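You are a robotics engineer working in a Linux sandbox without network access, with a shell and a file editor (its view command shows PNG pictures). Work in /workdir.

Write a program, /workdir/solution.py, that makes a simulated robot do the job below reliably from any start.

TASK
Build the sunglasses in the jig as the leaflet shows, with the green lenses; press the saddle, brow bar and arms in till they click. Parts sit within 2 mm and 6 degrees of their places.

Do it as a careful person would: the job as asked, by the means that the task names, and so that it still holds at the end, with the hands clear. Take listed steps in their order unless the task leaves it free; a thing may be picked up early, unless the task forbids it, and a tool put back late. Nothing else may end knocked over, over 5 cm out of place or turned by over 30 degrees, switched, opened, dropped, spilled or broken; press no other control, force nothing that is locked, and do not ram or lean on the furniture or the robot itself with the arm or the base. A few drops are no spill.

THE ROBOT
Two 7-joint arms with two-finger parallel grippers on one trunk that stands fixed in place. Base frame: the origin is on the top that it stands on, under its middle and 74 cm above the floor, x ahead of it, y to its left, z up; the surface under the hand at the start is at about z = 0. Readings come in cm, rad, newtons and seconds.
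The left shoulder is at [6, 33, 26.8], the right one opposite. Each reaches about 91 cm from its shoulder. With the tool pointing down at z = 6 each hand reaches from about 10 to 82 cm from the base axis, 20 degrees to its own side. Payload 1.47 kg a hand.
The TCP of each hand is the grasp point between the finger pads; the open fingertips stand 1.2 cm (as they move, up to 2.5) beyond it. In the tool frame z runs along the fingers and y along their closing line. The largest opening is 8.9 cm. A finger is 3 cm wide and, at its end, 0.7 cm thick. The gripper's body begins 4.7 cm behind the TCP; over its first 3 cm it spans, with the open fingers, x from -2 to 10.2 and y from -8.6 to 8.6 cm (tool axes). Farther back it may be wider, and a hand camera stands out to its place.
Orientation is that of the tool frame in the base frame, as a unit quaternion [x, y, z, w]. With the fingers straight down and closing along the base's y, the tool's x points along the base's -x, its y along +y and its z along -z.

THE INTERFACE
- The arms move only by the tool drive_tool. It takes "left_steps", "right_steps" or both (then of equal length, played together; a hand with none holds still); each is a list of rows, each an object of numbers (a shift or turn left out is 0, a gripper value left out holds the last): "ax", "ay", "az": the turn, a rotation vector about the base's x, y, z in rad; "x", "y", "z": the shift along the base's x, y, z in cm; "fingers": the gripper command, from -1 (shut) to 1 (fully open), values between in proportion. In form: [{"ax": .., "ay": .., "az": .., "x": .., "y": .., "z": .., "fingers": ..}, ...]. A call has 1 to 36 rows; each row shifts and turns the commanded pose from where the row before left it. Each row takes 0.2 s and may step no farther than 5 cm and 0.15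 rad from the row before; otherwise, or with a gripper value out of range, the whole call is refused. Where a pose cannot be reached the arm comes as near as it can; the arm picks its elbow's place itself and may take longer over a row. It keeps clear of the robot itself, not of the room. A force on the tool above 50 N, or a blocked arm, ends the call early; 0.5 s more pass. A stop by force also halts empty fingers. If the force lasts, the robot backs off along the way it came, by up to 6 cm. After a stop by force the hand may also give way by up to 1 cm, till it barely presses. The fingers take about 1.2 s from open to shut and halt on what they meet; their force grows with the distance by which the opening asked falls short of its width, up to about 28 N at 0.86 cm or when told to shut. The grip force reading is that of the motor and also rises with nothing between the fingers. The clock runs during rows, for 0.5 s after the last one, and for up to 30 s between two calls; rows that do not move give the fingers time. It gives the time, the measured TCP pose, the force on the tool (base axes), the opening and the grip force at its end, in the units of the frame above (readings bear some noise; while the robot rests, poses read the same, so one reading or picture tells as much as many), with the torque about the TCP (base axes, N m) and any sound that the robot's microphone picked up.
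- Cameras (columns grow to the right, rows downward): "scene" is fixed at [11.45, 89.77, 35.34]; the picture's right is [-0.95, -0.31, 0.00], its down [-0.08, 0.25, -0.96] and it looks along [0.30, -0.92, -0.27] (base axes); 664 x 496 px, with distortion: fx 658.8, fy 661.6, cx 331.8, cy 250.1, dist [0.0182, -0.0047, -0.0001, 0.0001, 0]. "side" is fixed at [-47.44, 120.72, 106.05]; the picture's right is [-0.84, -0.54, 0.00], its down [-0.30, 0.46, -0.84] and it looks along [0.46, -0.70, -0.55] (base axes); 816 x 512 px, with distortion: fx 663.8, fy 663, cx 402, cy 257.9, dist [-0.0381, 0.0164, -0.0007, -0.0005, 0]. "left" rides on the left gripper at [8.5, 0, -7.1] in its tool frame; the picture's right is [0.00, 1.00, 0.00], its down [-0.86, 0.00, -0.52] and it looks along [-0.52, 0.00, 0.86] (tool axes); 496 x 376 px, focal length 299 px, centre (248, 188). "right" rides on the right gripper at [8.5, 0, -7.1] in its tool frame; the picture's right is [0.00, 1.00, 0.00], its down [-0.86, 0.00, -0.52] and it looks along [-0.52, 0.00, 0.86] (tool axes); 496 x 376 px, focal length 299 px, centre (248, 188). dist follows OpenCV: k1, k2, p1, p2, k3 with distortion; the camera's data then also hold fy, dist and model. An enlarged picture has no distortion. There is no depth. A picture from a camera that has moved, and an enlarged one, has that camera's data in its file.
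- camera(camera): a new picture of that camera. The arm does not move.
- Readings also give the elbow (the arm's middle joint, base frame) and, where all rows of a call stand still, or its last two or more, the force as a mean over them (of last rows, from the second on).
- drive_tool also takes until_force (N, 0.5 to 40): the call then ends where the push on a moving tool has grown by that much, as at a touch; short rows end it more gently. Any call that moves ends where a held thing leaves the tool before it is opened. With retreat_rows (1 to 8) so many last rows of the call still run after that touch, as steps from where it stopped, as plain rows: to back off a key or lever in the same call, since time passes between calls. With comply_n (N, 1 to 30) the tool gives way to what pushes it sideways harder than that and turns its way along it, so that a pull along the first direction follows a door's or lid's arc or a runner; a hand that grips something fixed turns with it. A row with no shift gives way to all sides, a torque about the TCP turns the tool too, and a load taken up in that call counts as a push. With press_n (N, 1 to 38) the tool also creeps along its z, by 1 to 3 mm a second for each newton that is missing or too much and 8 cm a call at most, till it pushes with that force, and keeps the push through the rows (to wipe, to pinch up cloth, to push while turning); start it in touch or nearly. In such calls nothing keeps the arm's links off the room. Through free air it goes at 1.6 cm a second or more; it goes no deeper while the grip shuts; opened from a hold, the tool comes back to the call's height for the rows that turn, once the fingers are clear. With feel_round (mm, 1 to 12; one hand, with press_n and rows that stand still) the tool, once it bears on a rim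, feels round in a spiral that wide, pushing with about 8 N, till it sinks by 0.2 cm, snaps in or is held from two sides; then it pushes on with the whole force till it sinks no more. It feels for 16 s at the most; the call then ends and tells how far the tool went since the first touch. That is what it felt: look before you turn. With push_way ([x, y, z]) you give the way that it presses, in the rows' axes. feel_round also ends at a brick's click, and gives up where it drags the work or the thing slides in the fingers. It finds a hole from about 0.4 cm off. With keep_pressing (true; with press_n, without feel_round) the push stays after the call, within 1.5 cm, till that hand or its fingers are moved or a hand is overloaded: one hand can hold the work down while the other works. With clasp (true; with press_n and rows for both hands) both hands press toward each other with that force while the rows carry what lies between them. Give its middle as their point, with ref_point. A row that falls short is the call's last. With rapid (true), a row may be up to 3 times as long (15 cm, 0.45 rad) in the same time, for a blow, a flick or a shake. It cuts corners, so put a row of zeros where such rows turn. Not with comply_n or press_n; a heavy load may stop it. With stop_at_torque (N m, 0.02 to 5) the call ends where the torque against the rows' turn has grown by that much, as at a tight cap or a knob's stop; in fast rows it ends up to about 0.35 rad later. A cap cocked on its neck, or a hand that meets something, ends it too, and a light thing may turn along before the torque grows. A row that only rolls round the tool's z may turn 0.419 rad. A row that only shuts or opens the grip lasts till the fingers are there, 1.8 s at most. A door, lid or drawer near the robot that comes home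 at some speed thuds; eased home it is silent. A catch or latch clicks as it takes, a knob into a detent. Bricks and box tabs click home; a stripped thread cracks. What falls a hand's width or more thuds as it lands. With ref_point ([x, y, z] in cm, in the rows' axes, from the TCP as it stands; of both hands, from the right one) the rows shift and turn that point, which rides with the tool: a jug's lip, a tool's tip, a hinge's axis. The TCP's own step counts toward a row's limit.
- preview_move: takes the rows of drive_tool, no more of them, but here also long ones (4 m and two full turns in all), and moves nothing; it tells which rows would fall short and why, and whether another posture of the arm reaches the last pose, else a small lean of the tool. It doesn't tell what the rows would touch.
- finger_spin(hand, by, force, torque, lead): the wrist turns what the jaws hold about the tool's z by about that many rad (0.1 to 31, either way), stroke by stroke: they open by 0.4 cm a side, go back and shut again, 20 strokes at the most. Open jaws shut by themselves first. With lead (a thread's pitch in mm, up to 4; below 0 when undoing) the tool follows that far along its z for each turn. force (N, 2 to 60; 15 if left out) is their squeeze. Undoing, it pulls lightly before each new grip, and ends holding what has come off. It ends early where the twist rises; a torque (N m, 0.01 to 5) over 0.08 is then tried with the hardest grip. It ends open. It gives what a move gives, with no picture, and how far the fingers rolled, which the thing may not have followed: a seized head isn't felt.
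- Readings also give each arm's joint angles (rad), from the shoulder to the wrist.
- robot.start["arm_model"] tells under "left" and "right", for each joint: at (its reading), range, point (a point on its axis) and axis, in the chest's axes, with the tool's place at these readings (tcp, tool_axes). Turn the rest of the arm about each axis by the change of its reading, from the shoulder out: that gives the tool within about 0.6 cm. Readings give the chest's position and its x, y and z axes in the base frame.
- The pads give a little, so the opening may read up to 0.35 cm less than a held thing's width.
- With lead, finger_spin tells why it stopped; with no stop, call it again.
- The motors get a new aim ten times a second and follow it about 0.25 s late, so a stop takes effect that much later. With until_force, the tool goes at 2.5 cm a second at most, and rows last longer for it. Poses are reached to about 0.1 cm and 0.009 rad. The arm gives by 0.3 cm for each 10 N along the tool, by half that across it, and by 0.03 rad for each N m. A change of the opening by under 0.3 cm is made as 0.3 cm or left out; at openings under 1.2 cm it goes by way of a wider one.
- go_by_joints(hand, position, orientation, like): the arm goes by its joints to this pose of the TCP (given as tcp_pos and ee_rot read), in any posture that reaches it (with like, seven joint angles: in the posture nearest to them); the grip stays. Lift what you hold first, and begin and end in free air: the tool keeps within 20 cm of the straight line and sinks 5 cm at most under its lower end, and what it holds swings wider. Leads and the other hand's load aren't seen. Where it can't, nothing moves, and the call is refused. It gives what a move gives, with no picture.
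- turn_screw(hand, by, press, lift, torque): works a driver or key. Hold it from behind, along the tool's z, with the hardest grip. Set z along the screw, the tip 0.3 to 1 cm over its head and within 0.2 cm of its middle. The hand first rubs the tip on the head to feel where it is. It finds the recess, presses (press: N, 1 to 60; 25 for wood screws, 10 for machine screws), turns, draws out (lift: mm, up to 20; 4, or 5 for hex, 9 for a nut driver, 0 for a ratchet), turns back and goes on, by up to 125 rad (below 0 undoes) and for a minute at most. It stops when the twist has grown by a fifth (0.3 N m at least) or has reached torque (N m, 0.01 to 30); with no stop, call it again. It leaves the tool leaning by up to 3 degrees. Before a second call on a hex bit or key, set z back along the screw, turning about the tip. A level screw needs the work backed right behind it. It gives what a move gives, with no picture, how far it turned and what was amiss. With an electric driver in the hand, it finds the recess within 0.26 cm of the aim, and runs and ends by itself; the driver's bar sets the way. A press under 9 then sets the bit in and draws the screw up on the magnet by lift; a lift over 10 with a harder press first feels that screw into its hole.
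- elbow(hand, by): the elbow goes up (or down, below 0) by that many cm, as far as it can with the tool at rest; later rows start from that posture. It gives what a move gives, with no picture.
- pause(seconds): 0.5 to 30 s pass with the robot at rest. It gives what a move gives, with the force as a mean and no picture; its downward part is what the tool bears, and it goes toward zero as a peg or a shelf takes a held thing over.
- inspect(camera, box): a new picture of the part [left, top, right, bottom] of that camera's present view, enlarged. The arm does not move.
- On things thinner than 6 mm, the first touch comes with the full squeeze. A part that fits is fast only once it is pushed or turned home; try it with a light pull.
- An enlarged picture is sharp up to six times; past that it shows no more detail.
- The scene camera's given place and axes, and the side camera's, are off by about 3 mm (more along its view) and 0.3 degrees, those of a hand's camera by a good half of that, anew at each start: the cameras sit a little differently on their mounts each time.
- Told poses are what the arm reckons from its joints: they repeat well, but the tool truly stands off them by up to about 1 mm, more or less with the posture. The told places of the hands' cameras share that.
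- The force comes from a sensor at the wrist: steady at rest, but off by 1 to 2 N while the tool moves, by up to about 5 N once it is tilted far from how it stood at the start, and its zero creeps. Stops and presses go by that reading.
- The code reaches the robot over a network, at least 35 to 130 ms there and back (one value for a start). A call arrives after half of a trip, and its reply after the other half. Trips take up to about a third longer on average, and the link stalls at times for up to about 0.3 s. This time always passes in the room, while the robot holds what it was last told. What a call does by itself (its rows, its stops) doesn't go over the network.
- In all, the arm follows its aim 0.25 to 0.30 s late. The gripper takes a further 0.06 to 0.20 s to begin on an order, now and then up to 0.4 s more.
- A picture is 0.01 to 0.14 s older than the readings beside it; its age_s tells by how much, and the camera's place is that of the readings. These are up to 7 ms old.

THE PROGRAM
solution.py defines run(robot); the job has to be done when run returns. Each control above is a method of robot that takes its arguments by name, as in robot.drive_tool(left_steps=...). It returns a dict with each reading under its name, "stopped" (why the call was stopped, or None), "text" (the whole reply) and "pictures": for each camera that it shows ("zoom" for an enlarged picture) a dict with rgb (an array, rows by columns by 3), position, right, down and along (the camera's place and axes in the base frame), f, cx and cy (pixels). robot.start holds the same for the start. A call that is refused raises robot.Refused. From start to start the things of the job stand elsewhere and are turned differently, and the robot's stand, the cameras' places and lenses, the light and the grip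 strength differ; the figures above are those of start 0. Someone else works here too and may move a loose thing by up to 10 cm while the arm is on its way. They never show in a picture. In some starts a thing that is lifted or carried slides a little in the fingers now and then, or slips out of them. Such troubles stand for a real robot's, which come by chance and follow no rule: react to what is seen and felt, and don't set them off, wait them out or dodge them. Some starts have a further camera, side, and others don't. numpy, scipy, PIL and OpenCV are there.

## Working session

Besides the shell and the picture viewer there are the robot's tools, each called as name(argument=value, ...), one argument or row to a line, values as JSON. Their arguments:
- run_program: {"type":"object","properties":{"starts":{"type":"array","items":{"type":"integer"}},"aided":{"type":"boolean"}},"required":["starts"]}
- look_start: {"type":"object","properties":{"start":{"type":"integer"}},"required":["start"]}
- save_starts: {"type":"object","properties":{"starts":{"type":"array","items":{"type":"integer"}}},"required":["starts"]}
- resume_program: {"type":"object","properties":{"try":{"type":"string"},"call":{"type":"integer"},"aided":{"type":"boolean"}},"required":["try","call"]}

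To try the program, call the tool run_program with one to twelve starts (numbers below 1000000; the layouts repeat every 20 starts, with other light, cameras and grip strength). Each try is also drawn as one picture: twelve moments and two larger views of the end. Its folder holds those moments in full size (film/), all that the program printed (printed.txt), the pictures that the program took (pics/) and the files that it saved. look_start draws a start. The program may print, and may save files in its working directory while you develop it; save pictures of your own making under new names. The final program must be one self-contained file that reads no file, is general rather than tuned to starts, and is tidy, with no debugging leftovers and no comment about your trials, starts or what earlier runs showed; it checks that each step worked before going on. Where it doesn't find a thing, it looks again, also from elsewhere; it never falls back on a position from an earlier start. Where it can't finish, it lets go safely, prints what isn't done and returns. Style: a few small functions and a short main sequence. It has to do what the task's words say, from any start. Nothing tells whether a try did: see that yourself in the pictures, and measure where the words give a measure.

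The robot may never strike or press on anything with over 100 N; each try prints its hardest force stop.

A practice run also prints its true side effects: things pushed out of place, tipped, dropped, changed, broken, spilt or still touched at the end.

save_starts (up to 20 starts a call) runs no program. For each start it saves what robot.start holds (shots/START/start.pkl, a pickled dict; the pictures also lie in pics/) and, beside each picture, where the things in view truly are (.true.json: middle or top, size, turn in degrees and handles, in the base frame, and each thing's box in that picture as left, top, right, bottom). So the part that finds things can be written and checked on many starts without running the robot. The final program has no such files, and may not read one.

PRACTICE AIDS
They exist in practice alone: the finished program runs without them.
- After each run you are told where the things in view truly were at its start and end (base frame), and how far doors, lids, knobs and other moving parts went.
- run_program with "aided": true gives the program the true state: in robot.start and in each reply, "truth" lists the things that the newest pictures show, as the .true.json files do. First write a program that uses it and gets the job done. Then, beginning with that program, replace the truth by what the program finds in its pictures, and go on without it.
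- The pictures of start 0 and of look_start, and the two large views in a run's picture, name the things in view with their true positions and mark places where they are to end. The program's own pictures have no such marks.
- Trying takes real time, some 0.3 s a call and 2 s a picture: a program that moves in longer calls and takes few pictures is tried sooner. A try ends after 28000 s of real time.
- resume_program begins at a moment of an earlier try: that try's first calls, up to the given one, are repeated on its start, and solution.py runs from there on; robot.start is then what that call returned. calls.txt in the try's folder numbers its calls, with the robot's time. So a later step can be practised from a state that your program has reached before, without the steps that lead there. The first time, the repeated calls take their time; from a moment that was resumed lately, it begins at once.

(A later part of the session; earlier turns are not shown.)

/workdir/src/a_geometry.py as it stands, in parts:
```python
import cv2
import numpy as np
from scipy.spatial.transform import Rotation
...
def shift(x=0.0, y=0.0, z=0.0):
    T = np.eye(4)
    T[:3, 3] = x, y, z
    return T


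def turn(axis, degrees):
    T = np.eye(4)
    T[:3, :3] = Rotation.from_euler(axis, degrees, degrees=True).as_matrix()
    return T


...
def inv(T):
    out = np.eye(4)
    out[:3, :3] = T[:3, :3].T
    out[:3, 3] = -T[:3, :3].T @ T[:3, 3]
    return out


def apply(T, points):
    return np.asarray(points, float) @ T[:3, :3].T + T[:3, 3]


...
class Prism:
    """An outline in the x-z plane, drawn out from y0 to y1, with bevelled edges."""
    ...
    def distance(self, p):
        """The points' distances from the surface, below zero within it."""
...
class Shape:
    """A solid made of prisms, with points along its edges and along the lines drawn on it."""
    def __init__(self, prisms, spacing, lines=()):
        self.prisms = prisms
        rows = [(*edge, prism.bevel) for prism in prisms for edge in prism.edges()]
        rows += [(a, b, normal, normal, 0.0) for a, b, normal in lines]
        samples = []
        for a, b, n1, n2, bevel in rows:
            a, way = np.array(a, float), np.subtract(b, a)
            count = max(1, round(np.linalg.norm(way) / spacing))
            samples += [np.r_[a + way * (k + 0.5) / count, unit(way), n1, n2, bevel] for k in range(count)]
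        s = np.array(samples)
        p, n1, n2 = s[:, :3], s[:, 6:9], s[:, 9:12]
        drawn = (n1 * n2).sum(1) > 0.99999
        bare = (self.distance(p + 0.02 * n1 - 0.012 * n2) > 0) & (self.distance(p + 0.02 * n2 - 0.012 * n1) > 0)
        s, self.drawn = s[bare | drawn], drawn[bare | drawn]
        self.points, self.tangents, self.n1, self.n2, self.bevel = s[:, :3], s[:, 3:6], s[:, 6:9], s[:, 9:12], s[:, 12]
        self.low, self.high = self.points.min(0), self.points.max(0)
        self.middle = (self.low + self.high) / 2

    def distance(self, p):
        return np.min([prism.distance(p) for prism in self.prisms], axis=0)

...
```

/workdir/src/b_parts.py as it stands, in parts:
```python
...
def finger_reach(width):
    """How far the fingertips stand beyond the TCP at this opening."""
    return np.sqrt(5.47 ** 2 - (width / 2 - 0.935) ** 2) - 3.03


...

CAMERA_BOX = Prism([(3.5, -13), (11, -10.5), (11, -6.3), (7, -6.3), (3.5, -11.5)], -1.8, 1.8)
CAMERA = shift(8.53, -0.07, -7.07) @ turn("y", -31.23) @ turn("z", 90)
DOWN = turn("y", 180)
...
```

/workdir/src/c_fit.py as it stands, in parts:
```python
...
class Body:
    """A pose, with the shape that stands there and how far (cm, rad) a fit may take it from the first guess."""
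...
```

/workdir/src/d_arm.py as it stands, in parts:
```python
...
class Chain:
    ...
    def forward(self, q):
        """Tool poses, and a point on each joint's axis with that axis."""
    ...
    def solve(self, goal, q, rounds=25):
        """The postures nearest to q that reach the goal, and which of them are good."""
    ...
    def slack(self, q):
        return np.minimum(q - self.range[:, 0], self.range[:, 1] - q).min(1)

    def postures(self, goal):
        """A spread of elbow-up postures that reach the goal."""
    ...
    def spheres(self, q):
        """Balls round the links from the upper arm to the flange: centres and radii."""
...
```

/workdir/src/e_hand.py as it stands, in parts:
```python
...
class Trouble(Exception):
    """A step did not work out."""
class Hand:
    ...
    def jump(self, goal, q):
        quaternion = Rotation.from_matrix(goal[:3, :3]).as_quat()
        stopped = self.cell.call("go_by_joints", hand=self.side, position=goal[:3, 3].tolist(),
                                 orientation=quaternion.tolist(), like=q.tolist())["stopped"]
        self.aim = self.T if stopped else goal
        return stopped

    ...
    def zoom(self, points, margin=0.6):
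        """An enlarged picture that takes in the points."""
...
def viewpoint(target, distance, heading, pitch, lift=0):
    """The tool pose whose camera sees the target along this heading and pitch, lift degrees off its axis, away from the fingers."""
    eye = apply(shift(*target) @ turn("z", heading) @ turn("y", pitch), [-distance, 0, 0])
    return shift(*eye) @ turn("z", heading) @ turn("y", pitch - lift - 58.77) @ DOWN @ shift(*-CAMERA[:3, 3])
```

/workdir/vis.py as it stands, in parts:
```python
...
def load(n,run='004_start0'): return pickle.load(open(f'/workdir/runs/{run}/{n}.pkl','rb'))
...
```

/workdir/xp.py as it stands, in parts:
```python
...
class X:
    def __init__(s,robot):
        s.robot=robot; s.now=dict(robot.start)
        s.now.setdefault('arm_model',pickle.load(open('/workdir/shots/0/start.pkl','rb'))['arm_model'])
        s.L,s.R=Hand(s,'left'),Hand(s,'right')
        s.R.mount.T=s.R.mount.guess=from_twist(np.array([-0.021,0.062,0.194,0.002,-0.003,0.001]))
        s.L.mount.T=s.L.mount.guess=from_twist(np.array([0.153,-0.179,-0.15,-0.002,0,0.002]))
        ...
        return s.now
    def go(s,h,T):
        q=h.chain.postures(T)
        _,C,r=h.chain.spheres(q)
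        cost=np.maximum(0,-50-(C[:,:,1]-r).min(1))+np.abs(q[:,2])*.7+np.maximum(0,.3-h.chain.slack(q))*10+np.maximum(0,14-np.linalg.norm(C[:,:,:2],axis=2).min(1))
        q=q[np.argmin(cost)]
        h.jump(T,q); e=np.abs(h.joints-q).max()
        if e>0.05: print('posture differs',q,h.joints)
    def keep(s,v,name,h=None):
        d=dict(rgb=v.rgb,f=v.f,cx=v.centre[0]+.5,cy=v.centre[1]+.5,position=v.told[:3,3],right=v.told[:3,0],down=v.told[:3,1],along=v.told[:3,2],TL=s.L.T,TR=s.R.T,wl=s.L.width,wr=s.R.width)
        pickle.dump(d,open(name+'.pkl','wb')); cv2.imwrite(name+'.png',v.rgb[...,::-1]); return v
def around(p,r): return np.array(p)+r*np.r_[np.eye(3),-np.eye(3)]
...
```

View /workdir/v/a.png

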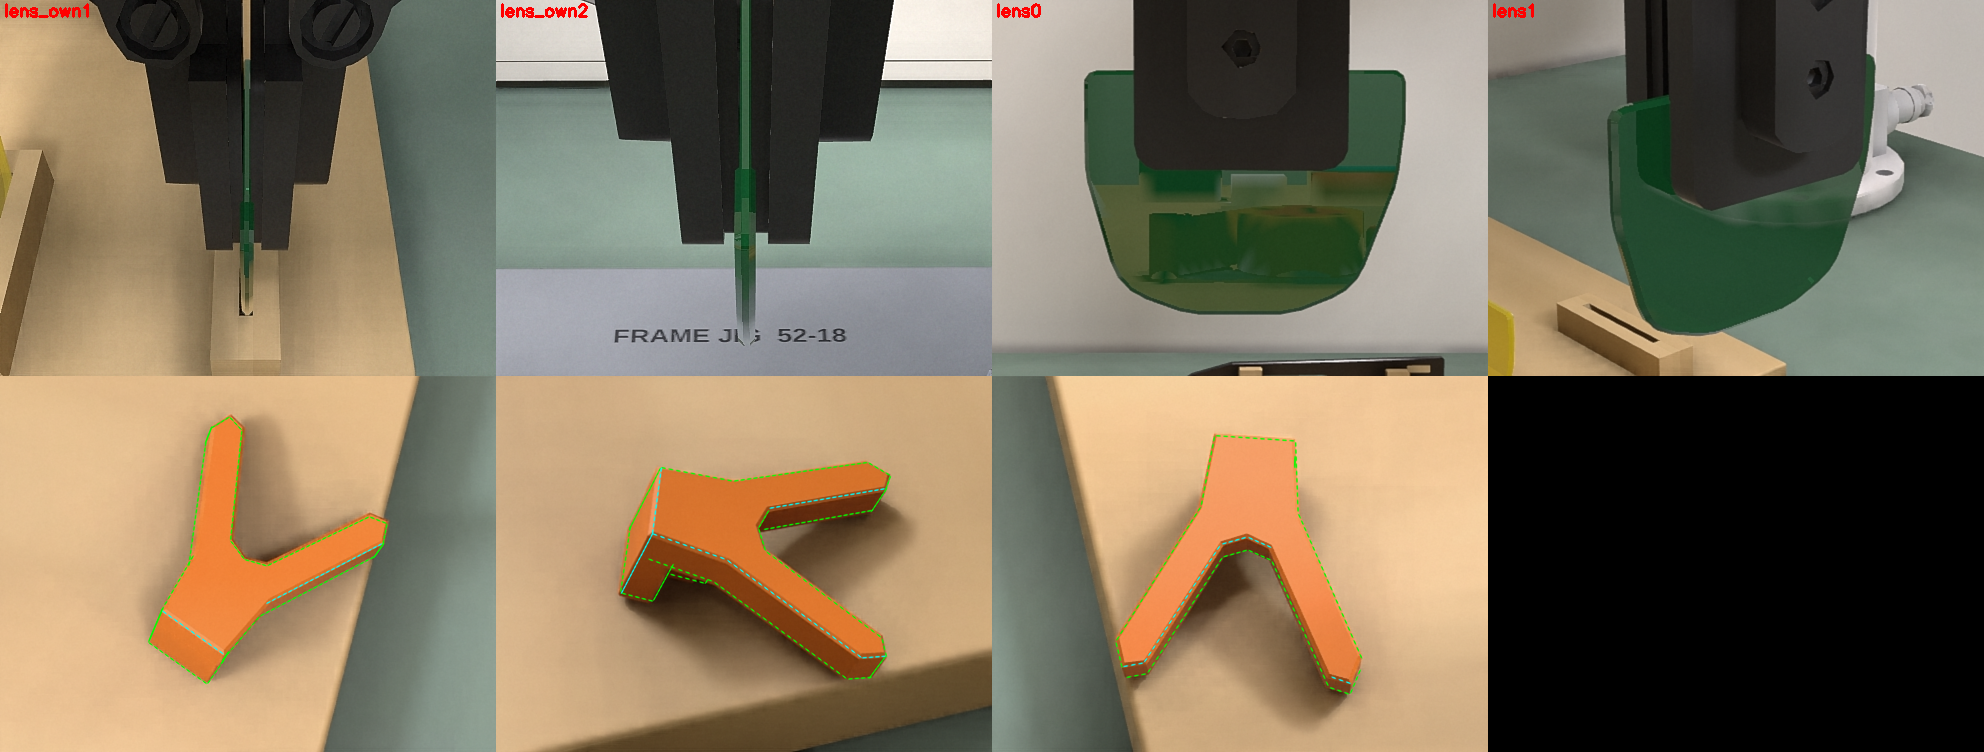

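```bash
cd /workdir
cat > src/f_route.py <<'E'


# ---------------------------------------------------------------- getting about

TRAVEL_HEIGHT = 7.0


def balls(hand, q):
    """Balls round the arm, the hand and its load in these postures; the first five lie on the upper arm and forearm."""
    T, centres, radii = hand.chain.spheres(q)
    y, tip = hand.width / 2, finger_reach(hand.width)
    local = [(0, 0, -10, 5.8), (8.9, 0, -8.4, 2.8), (-4.5, 0, -10, 2.8)]
    local += [ball for s in (1, -1) for ball in ((0, s * (y + 0.3), tip - 1.4, 1.9), (0, s * (y + 1), tip - 4, 2), (0, s * (3 + 0.8 * y), -6, 2.8))]
    if hand.load:
        local += [(*p, 0.6) for p in apply(hand.load.T, hand.load.shape.hull)]
    local = np.array(local)
    return np.concatenate([centres, local[:, :3] @ T[:, :3, :3].transpose(0, 2, 1) + T[:, None, :3, 3]], 1), np.r_[radii, local[:, 3]]


def room_gap(hand, q, floor=TRAVEL_HEIGHT, other_q=None):
    """For each posture, what is left (cm) beyond the needed distance from the room and from the rest of the robot."""
    cell, other = hand.cell, hand.other
    centres, radii = balls(hand, q)
    x, y, z = centres.transpose(2, 0, 1)
    gaps = [y - radii - cell.right_wall - 3, cell.far_wall - x - radii - 2, np.hypot(x, y) - radii - np.where(z < 22, 9, 6), 3 * (z - radii - floor)]
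    if cell.leaflet:
        gaps.append(cell.leaflet.shape.distance(apply(inv(cell.leaflet.T), centres.reshape(-1, 3))).reshape(x.shape) - radii - 1.5)
    for shoulder in hand.chain.points[0], other.chain.points[0]:
        gaps.append((np.linalg.norm([x - shoulder[0], y - shoulder[1], np.maximum(z - shoulder[2] - 3, 0)], axis=0) - radii - 7)[:, 6:])
    if other_q is not False:
        theirs, their_radii = balls(other, other.joints if other_q is None else other_q)
        apart = np.linalg.norm(centres[:, :, None] - theirs[0], axis=3) - radii[:, None] - their_radii
        gaps.append((apart - np.where(np.maximum(radii[:, None], their_radii) > 4, 2.5, 0.5)).min(2))
    return np.min([gap.min(1) for gap in gaps], axis=0)


def awkwardness(hand, q, gap):
    near_limits = np.maximum(0.4 - hand.chain.slack(q), 0)
    wrist = np.maximum(0.45 - q[:, 5], 0)
    return 0.5 * np.abs(q[:, 2]) + 8 * near_limits + 6 * wrist + 0.4 * np.maximum(4 - gap, 0)


def choose_posture(hand, goal, then=(), **room):
    """The best posture at the goal from which straight moves also reach the later poses: its cost and joints, or None."""
    q = later = hand.chain.postures(goal)
    if len(q) == 0:
        return None
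    gap = room_gap(hand, q, **room)
    cost, good = awkwardness(hand, q, gap), gap > 0
    for T in then:
        before = later
        later, reached = hand.chain.solve(T, before)
        gap = room_gap(hand, later, **{**room, "floor": -9})
        good &= reached & (gap > 0) & (np.abs(later - before).max(1) < 1.0)
        cost = np.maximum(cost, awkwardness(hand, later, gap))
    if not good.any():
        return None
    best = np.argmin(np.where(good, cost + 0.1 * np.abs(q - hand.joints).sum(1), np.inf))
    return cost[best], q[best]


def leg_is_free(hand, a, b):
    """Whether the joints can go straight from one posture to the other."""
    s = np.linspace(0, 1, int(8 + 10 * np.abs(b - a).max()))[:, None]
    q = a + s * (b - a)
    p = hand.chain.forward(q)[0][:, :3, 3]
    if np.linalg.norm(p - (p[0] + s * (p[-1] - p[0])), axis=1).max() > 16 or p[:, 2].min() < min(p[0, 2], p[-1, 2]) - 3.5:
        return False
    gap = room_gap(hand, q)
    return gap.min() > min(0, gap[0] - 0.3, gap[-1] - 0.3)


def routes(hand, goal):
    """Lists of postures that lead freely to the goal posture, short ones first."""
    start, rng = hand.joints, np.random.default_rng(0)

    def raised(q):
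        return q + 0.7 * (np.array([q[0], -0.35, q[2], 2.05, 0, 1.4, q[6]]) - q)

    options = [[], [raised((start + goal) / 2)], [raised(start)], [raised(goal)], [raised(start), raised(goal)]]
    for k in range(300):
        options.append([raised(start + s * (goal - start)) + rng.normal(0, 0.15 + k / 600, 7) for s in np.sort(rng.random(1 + k % 2))])
    for stops in options:
        path = [start, *stops, goal]
        if all(hand.chain.slack(q[None])[0] > 0.1 for q in stops) and all(leg_is_free(hand, a, b) for a, b in zip(path, path[1:])):
            yield stops


def travel(hand, goal, q=None, then=()):
    """Go through free air to the goal, in a posture that keeps the whole arm clear."""
    if q is None:
        choice = choose_posture(hand, goal, then)
        if choice is None:
            raise Trouble(f"the {hand.side} hand cannot reach a pose")
        q = choice[1]
    for attempt in range(4):
        stops = next(itertools.islice(routes(hand, q), attempt, None), None)
        if stops is None:
            break
        try:
            for T, posture in [(hand.chain.forward(stop)[0][0], stop) for stop in stops] + [(goal, q)]:
                if hand.jump(T, posture):
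                    raise Trouble(f"the {hand.side} arm was stopped on its way")
            return
        except hand.cell.robot.Refused:
            continue
    raise Trouble(f"the {hand.side} arm found no way")
E
python - <<'E'
import re
s=open('src/a_geometry.py').read()
s=s.replace("import cv2\n","import itertools\n\nimport cv2\n",1)
s=s.replace("        self.middle = (self.low + self.high) / 2\n","""        self.middle = (self.low + self.high) / 2
        ways = np.array(list(itertools.product((-1, 0, 1), repeat=3))) / (self.high - self.low)
        self.hull = self.points[np.unique((self.points @ ways.T).argmax(0))]
""")
open('src/a_geometry.py','w').write(s)
s=open('src/b_parts.py').read()
s=s.replace('CAMERA_BOX =','LEAFLET = Shape([Prism([(0, 0), (19.3, 0), (19.3, 26.5)], -21, 21)], 1.0)\nCAMERA_BOX =')
open('src/b_parts.py','w').write(s)
s=open('xp.py').read()
s=s.replace('[a-e]_','[a-f]_')
a=s.index('    def go(s,h,T):'); b=s.index('    def keep')
s=s[:a]+"    def go(s,h,T,then=()): travel(h,T,then=then)\n"+s[b:]
s=s.replace("        s.R.mount.T=","        s.L.other,s.R.other=s.R,s.L; s.right_wall=-59.5; s.far_wall=75; s.leaflet=Body(LEAFLET,shift(53.3,.5,0))\n        s.R.mount.T=")
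open('xp.py','w').write(s)
E
cat > solution.py <<'E'
import sys; sys.path.insert(0,'/workdir')
from xp import *
def run(robot):
    x=X(robot); L,R=x.L,x.R
    Sg=inv(shift(0,.55,.15)@turn('x',-55)@turn('z',90)@DOWN@shift(0,0,-finger_reach(.9)))
    P=shift(30,1,16)@turn('z',-90)
    x.go(L,P@inv(Sg)); c=(P@shift(z=-.8))[:3,3]; x.keep(L.zoom(around(c,1.7),.3),'sad_own')
    for k,(hd,pt) in enumerate([(90,0),(50,5),(20,15),(120,10)]):
        try:
            x.go(R,viewpoint(c,20,hd,pt)); x.keep(R.zoom(around(c,1.6),.3),f'sadh{k}')
        except Trouble as e: print(k,e)
E
```

```text
(no output)
```

resume_program(
  try="runs/008_start0",
  call=34,
)

```text
start 0: the program ran to its end; ended at 74 s after 14 calls; force stops 0; side effects: nose saddle is still touched; picture: runs/010_start0/film.png
truly, at the start (base frame, cm): frame front middle [29.3, 35.3, 3.1], turned -106.0 degrees; green lens middle [24.2, -20.4, 3.4], turned -88.0 degrees; green lens middle [35.8, -20.0, 3.4], turned -88.0 degrees; nose saddle middle [39.6, 21.0, 1.5], turned -125.0 degrees; brow bar middle [36.5, 33.2, 2.9], turned -106.0 degrees; temple arm middle [33.2, -30.3, 3.2], turned -88.0 degrees; temple arm middle [33.4, -36.5, 3.2], turned -88.0 degrees; yellow lens middle [41.6, -19.9, 3.4], turned -88.0 degrees; yellow lens middle [30.0, -20.2, 3.4], turned -88.0 degrees; frame jig middle [35.9, 0.5, 2.9], turned -90.0 degrees; left sunglasses parts board middle [36.0, 33.4, 2.1], turned -106.0 degrees; sunglasses leaflet middle [62.9, 0.5, 13.3], turned -90.0 degrees; right sunglasses parts board middle [33.3, -28.3, 2.1], turned -88.0 degrees
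truly, at the end (base frame, cm): frame front middle [29.3, 35.3, 3.1], turned -106.0 degrees; green lens middle [24.2, -20.3, 3.4], turned -88.0 degrees; green lens middle [35.8, -20.0, 3.4], turned -88.0 degrees; nose saddle middle [30.2, 1.0, 15.1], turned -90.0 degrees; brow bar middle [36.5, 33.2, 2.9], turned -106.0 degrees; temple arm middle [33.2, -30.3, 3.2], turned -88.0 degrees; temple arm middle [33.3, -36.5, 3.2], turned -88.0 degrees; frame jig middle [35.9, 0.5, 2.9], turned -90.0 degrees; yellow lens middle [30.0, -20.2, 3.4], turned -88.0 degrees; yellow lens middle [41.6, -19.9, 3.4], turned -88.0 degrees; sunglasses leaflet middle [62.9, 0.5, 13.3], turned -90.0 degrees; right sunglasses parts board middle [33.2, -28.3, 2.1], turned -88.0 degrees; left sunglasses parts board middle [36.0, 33.4, 2.1], turned -106.0 degrees
1 the right arm found no way
2 the right hand cannot reach a pose
3 the right hand cannot reach a pose
```

```bash
cd /workdir && ls && wc -l src/*.py *.py && cat src/a_geometry.py src/b_parts.py
```

```text
__pycache__
dev.py
meas.py
mont.py
pics
runs
shots
solution.py
src
start0
t_frame.py
t_hand.py
t_jig.py
tr.py
v
vis.py
xp.py
  155 src/a_geometry.py
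   90 src/b_parts.py
  112 src/c_fit.py
   65 src/d_arm.py
   92 src/e_hand.py
  107 src/f_route.py
   54 dev.py
   26 meas.py
   15 mont.py
   11 solution.py
   52 t_frame.py
   42 t_hand.py
   19 t_jig.py
    7 tr.py
   58 vis.py
   27 xp.py
  932 total
import itertools

import cv2
import numpy as np
from scipy.spatial.transform import Rotation


# ---------------------------------------------------------------- poses (4 x 4, cm)

def shift(x=0.0, y=0.0, z=0.0):
    T = np.eye(4)
    T[:3, 3] = x, y, z
    return T


def turn(axis, degrees):
    T = np.eye(4)
    T[:3, :3] = Rotation.from_euler(axis, degrees, degrees=True).as_matrix()
    return T


def from_twist(v):
    T = shift(*v[:3])
    T[:3, :3] = Rotation.from_rotvec(v[3:]).as_matrix()
    return T


def to_twist(T):
    return np.r_[T[:3, 3], Rotation.from_matrix(T[:3, :3]).as_rotvec()]


def inv(T):
    out = np.eye(4)
    out[:3, :3] = T[:3, :3].T
    out[:3, 3] = -T[:3, :3].T @ T[:3, 3]
    return out


def apply(T, points):
    return np.asarray(points, float) @ T[:3, :3].T + T[:3, 3]


def unit(v):
    return v / (np.linalg.norm(v, axis=-1, keepdims=True) + 1e-12)


def cross2(a, b):
    return a[..., 0] * b[..., 1] - a[..., 1] * b[..., 0]


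# ---------------------------------------------------------------- solids

class Prism:
    """An outline in the x-z plane, drawn out from y0 to y1, with bevelled edges."""

    def __init__(self, outline, y0, y1, bevel=0.0):
        a = np.array(outline, float)
        self.a = a if cross2(a, np.roll(a, -1, 0)).sum() > 0 else a[::-1]
        self.d = np.roll(self.a, -1, 0) - self.a
        self.y0, self.y1, self.bevel = min(y0, y1), max(y0, y1), bevel
        self.low = np.insert(a.min(0), 1, self.y0)
        self.high = np.insert(a.max(0), 1, self.y1)

    def covers(self, q):
        """Which of the x-z points lie within the outline."""
        r = q[:, None] - self.a
        spans = (r[..., 1] < 0) != (r[..., 1] < self.d[:, 1])
        return (spans & ((cross2(self.d, r) > 0) == (self.d[:, 1] > 0))).sum(1) % 2 == 1

    def distance(self, p):
        """The points' distances from the surface, below zero within it."""
        q = p[:, ::2]
        r = q[:, None] - self.a
        t = np.clip((r * self.d).sum(2) / (self.d ** 2).sum(1), 0, 1)
        flat = np.linalg.norm(r - t[..., None] * self.d, axis=2).min(1) * np.where(self.covers(q), -1, 1)
        deep = np.maximum(self.y0 - p[:, 1], p[:, 1] - self.y1)
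        return np.hypot(np.maximum(flat, 0), np.maximum(deep, 0)) + np.minimum(np.maximum(flat, deep), 0)

    def hides(self, p, eye):
        """Which of the points the prism hides from the eye."""
        ray = eye - p + 1e-9
        t0, t1 = (self.low - p) / ray, (self.high - p) / ray
        enter = np.maximum(np.minimum(t0, t1).max(1), 0)
        leave = np.minimum(np.maximum(t0, t1).min(1), 1)
        hit = enter < leave
        if hit.any():
            q = (p + (enter[:, None] + 1e-6) * ray)[hit, ::2]
            way = ((leave - enter)[:, None] * ray)[hit, None, ::2]
            r = self.a - q[:, None]
            det = cross2(way, self.d) + 1e-12
            s, t = cross2(r, self.d) / det, cross2(r, way) / det
            hit[hit] = self.covers(q) | ((s > 0) & (s < 1) & (t >= 0) & (t <= 1)).any(1)
        return hit

    def edges(self):
        """Each convex edge: its two ends and the normals of the faces that meet in it."""
        normals = unit(np.c_[self.d[:, 1], 0 * self.d[:, 0], -self.d[:, 0]])
        for i, ((x, z), (dx, dz)) in enumerate(zip(self.a, self.d)):
            for y, side in (self.y0, -1), (self.y1, 1):
                yield (x, y, z), (x + dx, y, z + dz), normals[i], (0, side, 0)
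            if cross2(self.d[i - 1], self.d[i]) > 0:
                yield (x, self.y0, z), (x, self.y1, z), normals[i - 1], normals[i]


def box(x0, x1, y0, y1, z0, z1, bevel=0.0):
    return Prism([(x0, z0), (x1, z0), (x1, z1), (x0, z1)], y0, y1, bevel)


def mirrored(half):
    return half + [(-x, z) for x, z in half[::-1] if x]


class Shape:
    """A solid made of prisms, with points along its edges and along the lines drawn on it."""

    def __init__(self, prisms, spacing, lines=()):
        self.prisms = prisms
        rows = [(*edge, prism.bevel) for prism in prisms for edge in prism.edges()]
        rows += [(a, b, normal, normal, 0.0) for a, b, normal in lines]
        samples = []
        for a, b, n1, n2, bevel in rows:
            a, way = np.array(a, float), np.subtract(b, a)
            count = max(1, round(np.linalg.norm(way) / spacing))
            samples += [np.r_[a + way * (k + 0.5) / count, unit(way), n1, n2, bevel] for k in range(count)]
        s = np.array(samples)
        p, n1, n2 = s[:, :3], s[:, 6:9], s[:, 9:12]
        drawn = (n1 * n2).sum(1) > 0.99999
        bare = (self.distance(p + 0.02 * n1 - 0.012 * n2) > 0) & (self.distance(p + 0.02 * n2 - 0.012 * n1) > 0)
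        s, self.drawn = s[bare | drawn], drawn[bare | drawn]
        self.points, self.tangents, self.n1, self.n2, self.bevel = s[:, :3], s[:, 3:6], s[:, 6:9], s[:, 9:12], s[:, 12]
        self.low, self.high = self.points.min(0), self.points.max(0)
        self.middle = (self.low + self.high) / 2
        ways = np.array(list(itertools.product((-1, 0, 1), repeat=3))) / (self.high - self.low)
        self.hull = self.points[np.unique((self.points @ ways.T).argmax(0))]

    def distance(self, p):
        return np.min([prism.distance(p) for prism in self.prisms], axis=0)

    def hides(self, p, eye):
        return np.any([prism.hides(p, eye) for prism in self.prisms], axis=0)

    def outline(self, eye):
        """The edge points that face the eye: places, tangents, outward directions, and which are contours."""
        sight = unit(eye - self.points)
        f1, f2 = (sight * self.n1).sum(1), (sight * self.n2).sum(1)
        contour = (f1 > 0) != (f2 > 0)
        sharp = (self.n1 * self.n2).sum(1) < 0.6
        crease = (np.minimum(f1, f2) > 0.15) & (self.drawn | sharp)
        out = unit(np.cross(self.tangents, sight))
        out *= np.sign((out * (self.n1 + self.n2)).sum(1) + 1e-9)[:, None]
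        first = (out * self.n1).sum(1) < (out * self.n2).sum(1)
        inset = np.where(contour[:, None], np.where(first[:, None], self.n1, self.n2), (self.n1 + self.n2) / 2)
        points = self.points - (self.bevel * sharp)[:, None] * inset
        use = (contour | crease) & (np.abs((sight * self.tangents).sum(1)) < 0.95)
        return points[use], self.points[use] + 0.015 * (self.n1 + self.n2)[use], self.tangents[use], out[use], contour[use]


# ---------------------------------------------------------------- the things of the job
# In the jig, a thing's x runs to the robot's right, its y away from the robot and its z up.

def socket(x0, x1, y0, y1, z):
    corners = [(x0, y0, z), (x1, y0, z), (x1, y1, z), (x0, y1, z)]
    return [(corners[i - 1], corners[i], (0, 0, 1)) for i in range(4)]


def jig_shape():
    prisms = [box(-10, 10, -8.5, 8.5, 0.2, 1.4, 0.1)]
    for s in 1, -1:
        prisms += [box(s * 6.6, s * 8.03, -7, -3.95, 1.4, 4.52), box(s * 7.34, s * 8.03, -7, -3.95, 4.52, 4.91),
                   box(s * 6.6, s * 7.34, -7, -6.39, 4.52, 4.91), box(s * 6.6, s * 7.34, -4.56, -3.95, 4.52, 4.91),
                   box(s * 2.2, s * 4.6, -7, -6.39, 1.4, 2.39), box(s * 2.2, s * 4.6, -5.61, -5, 1.4, 2.39),
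                   box(s * 6.1, s * 7.6, 1.6, 2.4, 1.4, 5.8, 0.03)]
    return Shape(prisms, 0.3)


def front_shape():
    notch = [(0, 3.41), (0.49, 3.41), (0.49, 3.8)]
    opening = [(1.15, 3.8), (1.17, 3.2), (1.26, 2.55), (1.49, 1.91), (1.72, 1.32), (1.92, 1.0), (2.31, 0.79), (2.9, 0.64),
               (3.6, 0.61), (4.41, 0.67), (5.04, 0.93), (5.32, 1.29), (5.52, 1.99), (5.69, 2.7), (5.7, 3.8)]
    groove = [(0.92, 3.8), (0.94, 3.17), (1.04, 2.49), (1.5, 1.2), (1.77, 0.82), (2.23, 0.57), (2.87, 0.41), (3.6, 0.38),
              (4.47, 0.45), (5.18, 0.75), (5.53, 1.19), (5.92, 2.67), (5.93, 3.8)]
    outside = [(7.3, 3.8), (7.3, 2.7), (6.42, 2.7), (6.27, 2.51), (5.87, 1.06), (5.67, 0.67), (5.29, 0.35), (4.6, 0.08),
               (3.6, 0), (2.5, 0.07), (1.84, 0.32), (1.39, 0.65), (1.09, 1.27), (0.66, 2.52), (0.52, 2.7), (0, 2.7)]
    face = mirrored(notch + opening + outside)
    prisms = [Prism(face, -0.345, -0.13, 0.03), Prism(face, 0.13, 0.345, 0.03), Prism(mirrored(notch + groove + outside), -0.13, 0.13)]
    lines = socket(-0.23, 0.23, -0.13, 0.13, 3.41)
    for s in 1, -1:
        prisms.append(box(s * 6.4, s * 7.3, 0.345, 1.4, 2.72, 3.79, 0.03))
        lines += socket(s * 6.57, s * 7.03, -0.13, 0.13, 3.8) + socket(s * 6.67, s * 7.03, 0.6, 1.15, 3.79)
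    return Shape(prisms, 0.15, lines)


def lens_shape():
    outline = [(-2.47, 3.7), (-2.45, 2.8), (-2.35, 2.1), (-1.9, 0.83), (-1.63, 0.45), (-1.18, 0.2), (-0.54, 0.04), (0.18, 0),
               (1.04, 0.08), (1.74, 0.38), (2.08, 0.82), (2.47, 2.3), (2.48, 3.7)]
    return Shape([Prism(outline, -0.11, 0.11)], 0.12)


def saddle_shape():
    body = [(0.45, 0.38), (0.53, -0.45), (1.3, -2.0), (1.2, -2.28), (0.97, -2.22), (0.27, -0.88), (0, -0.78)]
    return Shape([Prism(mirrored(body), 0.39, 0.85, 0.03), box(-0.45, 0.45, -0.35, 0.39, 0, 0.38, 0.03),
                  box(-0.2, 0.2, -0.11, 0.11, -0.5, 0)], 0.08)


def brow_shape():
    half = [(0, 0.82), (1.6, 1.01), (3.4, 1.16), (4.7, 1.16), (6.2, 1.1), (7.3, 0.99), (7.3, 0)]
    pegs = [box(s * 6.6, s * 7.0, -0.11, 0.11, -0.65, 0) for s in (1, -1)]
    return Shape([Prism(mirrored(half), -0.35, 0.35, 0.03)] + pegs, 0.12)


def temple_shape():
    """Its own x runs from the peg to the ear piece."""
    side = [(-0.45, 0), (2.48, 0), (4.99, 0.27), (8.9, 0.27), (10.38, -0.17), (12.69, -1.85), (13.25, -1.5), (13.12, -1.29),
            (10.86, 0.31), (9.07, 0.82), (-0.45, 0.97)]
    return Shape([Prism(side, -0.22, 0.22, 0.04), box(-0.25, 0.25, -0.155, 0.155, -0.62, 0)], 0.12)


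def finger_reach(width):
    """How far the fingertips stand beyond the TCP at this opening."""
    return np.sqrt(5.47 ** 2 - (width / 2 - 0.935) ** 2) - 3.03


def finger_prisms(width):
    tip, prisms = finger_reach(width), []
    for s in 1, -1:
        for half, end, corner, inner, outer in (1.5, tip - 0.1, 0.3, 0, 0.1), (1.6, tip, 0.35, 0.1, 0.65), (0.85, tip - 0.8, 0.6, 0.65, 1.32):
            rounded = [(half, tip - 3.9), (half, end - corner), (half - 0.3 * corner, end - 0.3 * corner), (half - corner, end)]
            prisms.append(Prism(mirrored(rounded), s * (width / 2 + inner), s * (width / 2 + outer)))
    return prisms


def palm_prisms(width):
    """The hand behind the fingers: knuckles and body, without the camera."""
    root, y = finger_reach(width) - 3.9, width / 2
    knuckles = [box(-1.45, 1.45, s * (y + 0.1), s * (y + 1.8), -5, root) for s in (1, -1)]
    links = [box(-0.8, 0.8, s * y, s * (5 + 0.8 * y), -10.5, root - 1.6) for s in (1, -1)]
    return knuckles + links + [Prism([(-2.1, -4.7), (2.6, -4.7), (3.8, -15), (-3.8, -15)], -5.3, 5.3), box(-6, -3.5, -1.7, 1.7, -12.5, -8)]


LEAFLET = Shape([Prism([(0, 0), (19.3, 0), (19.3, 26.5)], -21, 21)], 1.0)
CAMERA_BOX = Prism([(3.5, -13), (11, -10.5), (11, -6.3), (7, -6.3), (3.5, -11.5)], -1.8, 1.8)
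CAMERA = shift(8.53, -0.07, -7.07) @ turn("y", -31.23) @ turn("z", 90)
DOWN = turn("y", 180)
JIG, FRONT, LENS, SADDLE, BROW, TEMPLE = jig_shape(), front_shape(), lens_shape(), saddle_shape(), brow_shape(), temple_shape()
LENS.clear = True
```

```bash
cd /workdir && cat src/c_fit.py src/d_arm.py
```

```text
# ---------------------------------------------------------------- fitting shapes to pictures

class Body:
    """A pose, with the shape that stands there and how far (cm, rad) a fit may take it from the first guess."""

    def __init__(self, shape, T, give=None):
        self.shape, self.T, self.guess = shape, T, T
        self.give = None if give is None else np.array(give, float)


class View:
    """A picture with its camera, corrected by the mount's error and by the arm's own."""

    def __init__(self, picture, mount):
        self.rgb, self.f = picture["rgb"], picture["f"]
        self.centre = np.array([picture["cx"], picture["cy"]]) - 0.5
        self.told = shift(*picture["position"])
        axes = np.array([picture["right"], picture["down"], picture["along"]]).T
        self.told[:3, :3] = Rotation.from_matrix(axes).as_matrix()
        self.mount, self.slop = mount, Body(None, np.eye(4))
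        self.tones = cv2.GaussianBlur(np.sqrt(self.rgb.astype(np.float32) + 8), (0, 0), 0.8)

    @property
    def T(self):
        return self.told @ self.mount.T @ self.slop.T

    def project(self, points):
        q = apply(inv(self.T), points)
        return q[..., :2] / np.maximum(q[..., 2:], 0.1) * self.f + self.centre

    def inside(self, uv, margin=3):
        return (uv >= margin).all(-1) & (uv < np.array(self.rgb.shape[1::-1]) - margin).all(-1)

    def rays(self, uv):
        return unit(np.c_[(np.atleast_2d(uv) - self.centre) / self.f, np.ones(np.size(uv) // 2)]) @ self.T[:3, :3].T


def sample(image, uv):
    return cv2.remap(image, uv.astype(np.float32), None, cv2.INTER_LINEAR, borderMode=cv2.BORDER_REPLICATE)


class Sighting:
    """The visible edge points of a body in a view, with the picture's edge strength across each."""

    def __init__(self, view, body, scene, reach):
        self.view, self.body = view, body
        eye = view.T[:3, 3]
        points, probes, tangents, out, contour = body.shape.outline(apply(inv(body.T), eye))
        seen = view.inside(view.project(apply(body.T, points)))
        for other in scene:
            if other is body or not getattr(other.shape, "clear", False):
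                local = inv(other.T)
                seen[seen] = ~other.shape.hides(apply(local @ body.T, probes[seen]), apply(local, eye))
        self.points, self.contour = points[seen], contour[seen]
        if len(self.points) == 0:
            return
        self.uv = view.project(apply(body.T, self.points))
        along = unit(view.project(apply(body.T, self.points + 0.01 * tangents[seen])) - self.uv)
        self.normal = along[:, ::-1] * [1, -1]
        outward = view.project(apply(body.T, self.points + 0.01 * out[seen])) - self.uv
        self.normal *= np.sign((self.normal * outward).sum(1) + 1e-12)[:, None]
        self.scale = view.f / np.linalg.norm(apply(body.T, self.points) - eye, axis=1).mean()
        span = int(2.5 * reach * self.scale) + 5
        self.steps = np.arange(-span, span + 1.0)
        line = self.uv[:, None] + self.steps[:, None] * self.normal[:, None]
        side = min(2.0, 0.03 * self.scale) * along[:, None]
        tones = sum(sample(view.tones, line + k * side) for k in (-1, 0, 1)) / 3
        slope = np.linalg.norm(np.gradient(tones, axis=1), axis=2)
        peak = slope >= 0.7 * cv2.dilate(slope, np.ones((1, 7), np.uint8))
        self.strength = np.where(peak, slope ** 2 / (slope + 0.4), 0) * np.clip(slope / 0.12 - 0.5, 0, 1)

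    def pull(self, reach):
        """How far (pixels) each point lies from the picture's edge, how much that counts, and its gradient in space."""
        camera = apply(inv(self.view.T) @ self.body.T, self.points)
        now = ((camera[:, :2] / camera[:, 2:] * self.view.f + self.view.centre - self.uv) * self.normal).sum(1)
        width = max(reach * self.scale, 1.0)
        off = self.steps - now[:, None]
        votes = self.strength * np.exp(-0.5 * (off / width) ** 2)
        total = votes.sum(1) + 1e-9
        weight = total / (total + 0.15) * np.where(self.contour, 1.0, 0.5)
        slope = np.c_[self.normal, -(self.normal * camera[:, :2]).sum(1) / camera[:, 2]] * self.view.f / camera[:, 2:]
        return (votes * off).sum(1) / total, weight, slope, camera


def fit(views, bodies, blockers=(), reaches=(0.2, 0.1, 0.05, 0.025), cameras=()):
    """Move the bodies and camera corrections that have some give till the edges lie on those in the pictures."""
    free = [b for b in (*bodies, *cameras) if b.give is not None]
    column = {id(b): slice(6 * i, 6 * i + 6) for i, b in enumerate(free)}
    for reach in reaches:
        sightings = [Sighting(v, b, (*bodies, *blockers), reach) for v in views for b in bodies]
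        sightings = [s for s in sightings if len(s.points)]
        for _ in range(6):
            H = np.diag(np.concatenate([b.give ** -2.0 for b in free]))
            g = -H @ np.concatenate([to_twist(inv(b.guess) @ b.T) for b in free])
            for s in sightings:
                gap, weight, slope, camera = s.pull(reach)
                local = slope @ (inv(s.view.T) @ s.body.T)[:3, :3]
                J = np.zeros((len(gap), len(g)))
                if id(s.body) in column:
                    J[:, column[id(s.body)]] = np.c_[local, np.cross(s.points, local)]
                for correction in s.view.mount, s.view.slop:
                    if id(correction) in column:
                        J[:, column[id(correction)]] = -np.c_[slope, np.cross(camera, slope)]
                weight = weight / (2.0 + reach * s.scale) ** 2
                H += J.T @ (J * weight[:, None])
                g += J.T @ (gap * weight)
            step = np.linalg.solve(H, g)
            for b in free:
                b.T = b.T @ from_twist(step[column[id(b)]])
    return sightings


# ---------------------------------------------------------------- the arm's joints

class Chain:
    """The arm's kinematics, for many postures at once."""

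    def __init__(self, model, chest):
        self.at, self.range = np.array(model["at"]), np.array(model["range"])
        self.points, self.axes = np.array(model["point"]) + chest, unit(np.array(model["axis"]))
        self.tool = shift(*(model["tcp"] + chest))
        self.tool[:3, :3] = Rotation.from_matrix(np.array(model["tool_axes"]).T).as_matrix()
        self.skew = np.cross(np.eye(3), self.axes[:, None])

    def forward(self, q):
        """Tool poses, and a point on each joint's axis with that axis."""
        q = np.atleast_2d(q) - self.at
        R, p = np.tile(np.eye(3), (len(q), 1, 1)), np.zeros((len(q), 3))
        points, axes = [], []
        for angle, point, axis, K in zip(q.T[..., None, None], self.points, self.axes, self.skew):
            points.append(R @ point + p)
            axes.append(R @ axis)
            R = R @ (np.eye(3) + np.sin(angle) * K + (1 - np.cos(angle)) * K @ K)
            p = points[-1] - R @ point
        T = np.tile(np.eye(4), (len(q), 1, 1))
        T[:, :3, :3], T[:, :3, 3] = R, p
        return T @ self.tool, np.stack(points, 1), np.stack(axes, 1)

    def solve(self, goal, q, rounds=25):
        """The postures nearest to q that reach the goal, and which of them are good."""
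        q = np.array(np.atleast_2d(q), float)
        for _ in range(rounds):
            T, points, axes = self.forward(q)
            error = np.c_[(goal[:3, 3] - T[:, :3, 3]) / 30,
                          Rotation.from_matrix(goal[:3, :3] @ T[:, :3, :3].transpose(0, 2, 1)).as_rotvec()]
            if np.abs(error).max() < 1e-3:
                break
            J = np.concatenate([np.cross(axes, T[:, None, :3, 3] - points) / 30, axes], 2)
            step = (J @ np.linalg.solve(J.transpose(0, 2, 1) @ J + 0.002 * np.eye(6), error[..., None]))[..., 0]
            q += step / np.maximum(1, np.abs(step).max(1, keepdims=True) / 0.6)
        q = (q - self.range.mean(1) + np.pi) % (2 * np.pi) + self.range.mean(1) - np.pi
        return q, (np.abs(error).max(1) < 3e-3) & (self.slack(q) > 0.08)

    def slack(self, q):
        return np.minimum(q - self.range[:, 0], self.range[:, 1] - q).min(1)

    def postures(self, goal):
        """A spread of elbow-up postures that reach the goal."""
        wrist = goal[:3, 3] - 25 * goal[:3, 2] - self.points[0]
        heading = np.arctan2(wrist[1], wrist[0]) * self.axes[0, 2]
        seeds = np.array([[heading - swing, lean, swing, 2.2, roll, 1.0, 0]
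                          for swing in (-1.2, -0.6, 0, 0.6, 1.2) for lean in (-0.7, 0.3) for roll in (-1.2, 0, 1.2)])
        T, _, axes = self.forward(seeds)
        seeds[:, 6] = np.arctan2((np.cross(T[:, :3, 0], goal[:3, 0]) * axes[:, 6]).sum(1), T[:, :3, 0] @ goal[:3, 0])
        q, good = self.solve(goal, seeds)
        return q[good]

    def spheres(self, q):
        """Balls round the links from the upper arm to the flange: centres and radii."""
        T, points, axes = self.forward(q)
        shoulder, upper, elbow, wrist, flange = (points[:, i] for i in (1, 2, 3, 4, 6))
        bend = wrist + axes[:, 4] * ((elbow - wrist) * axes[:, 4]).sum(1, keepdims=True)
        centres = [(shoulder + upper) / 2, upper, elbow, bend, 0.67 * bend + 0.33 * wrist, 0.33 * bend + 0.67 * wrist,
                   wrist, flange - 9 * T[:, :3, 2], flange - 3 * T[:, :3, 2], flange + 3 * T[:, :3, 2]]
        return T, np.stack(centres, 1), np.array([8, 6.5, 8, 7, 5.5, 5.5, 6.5, 6, 5, 5.5])
```

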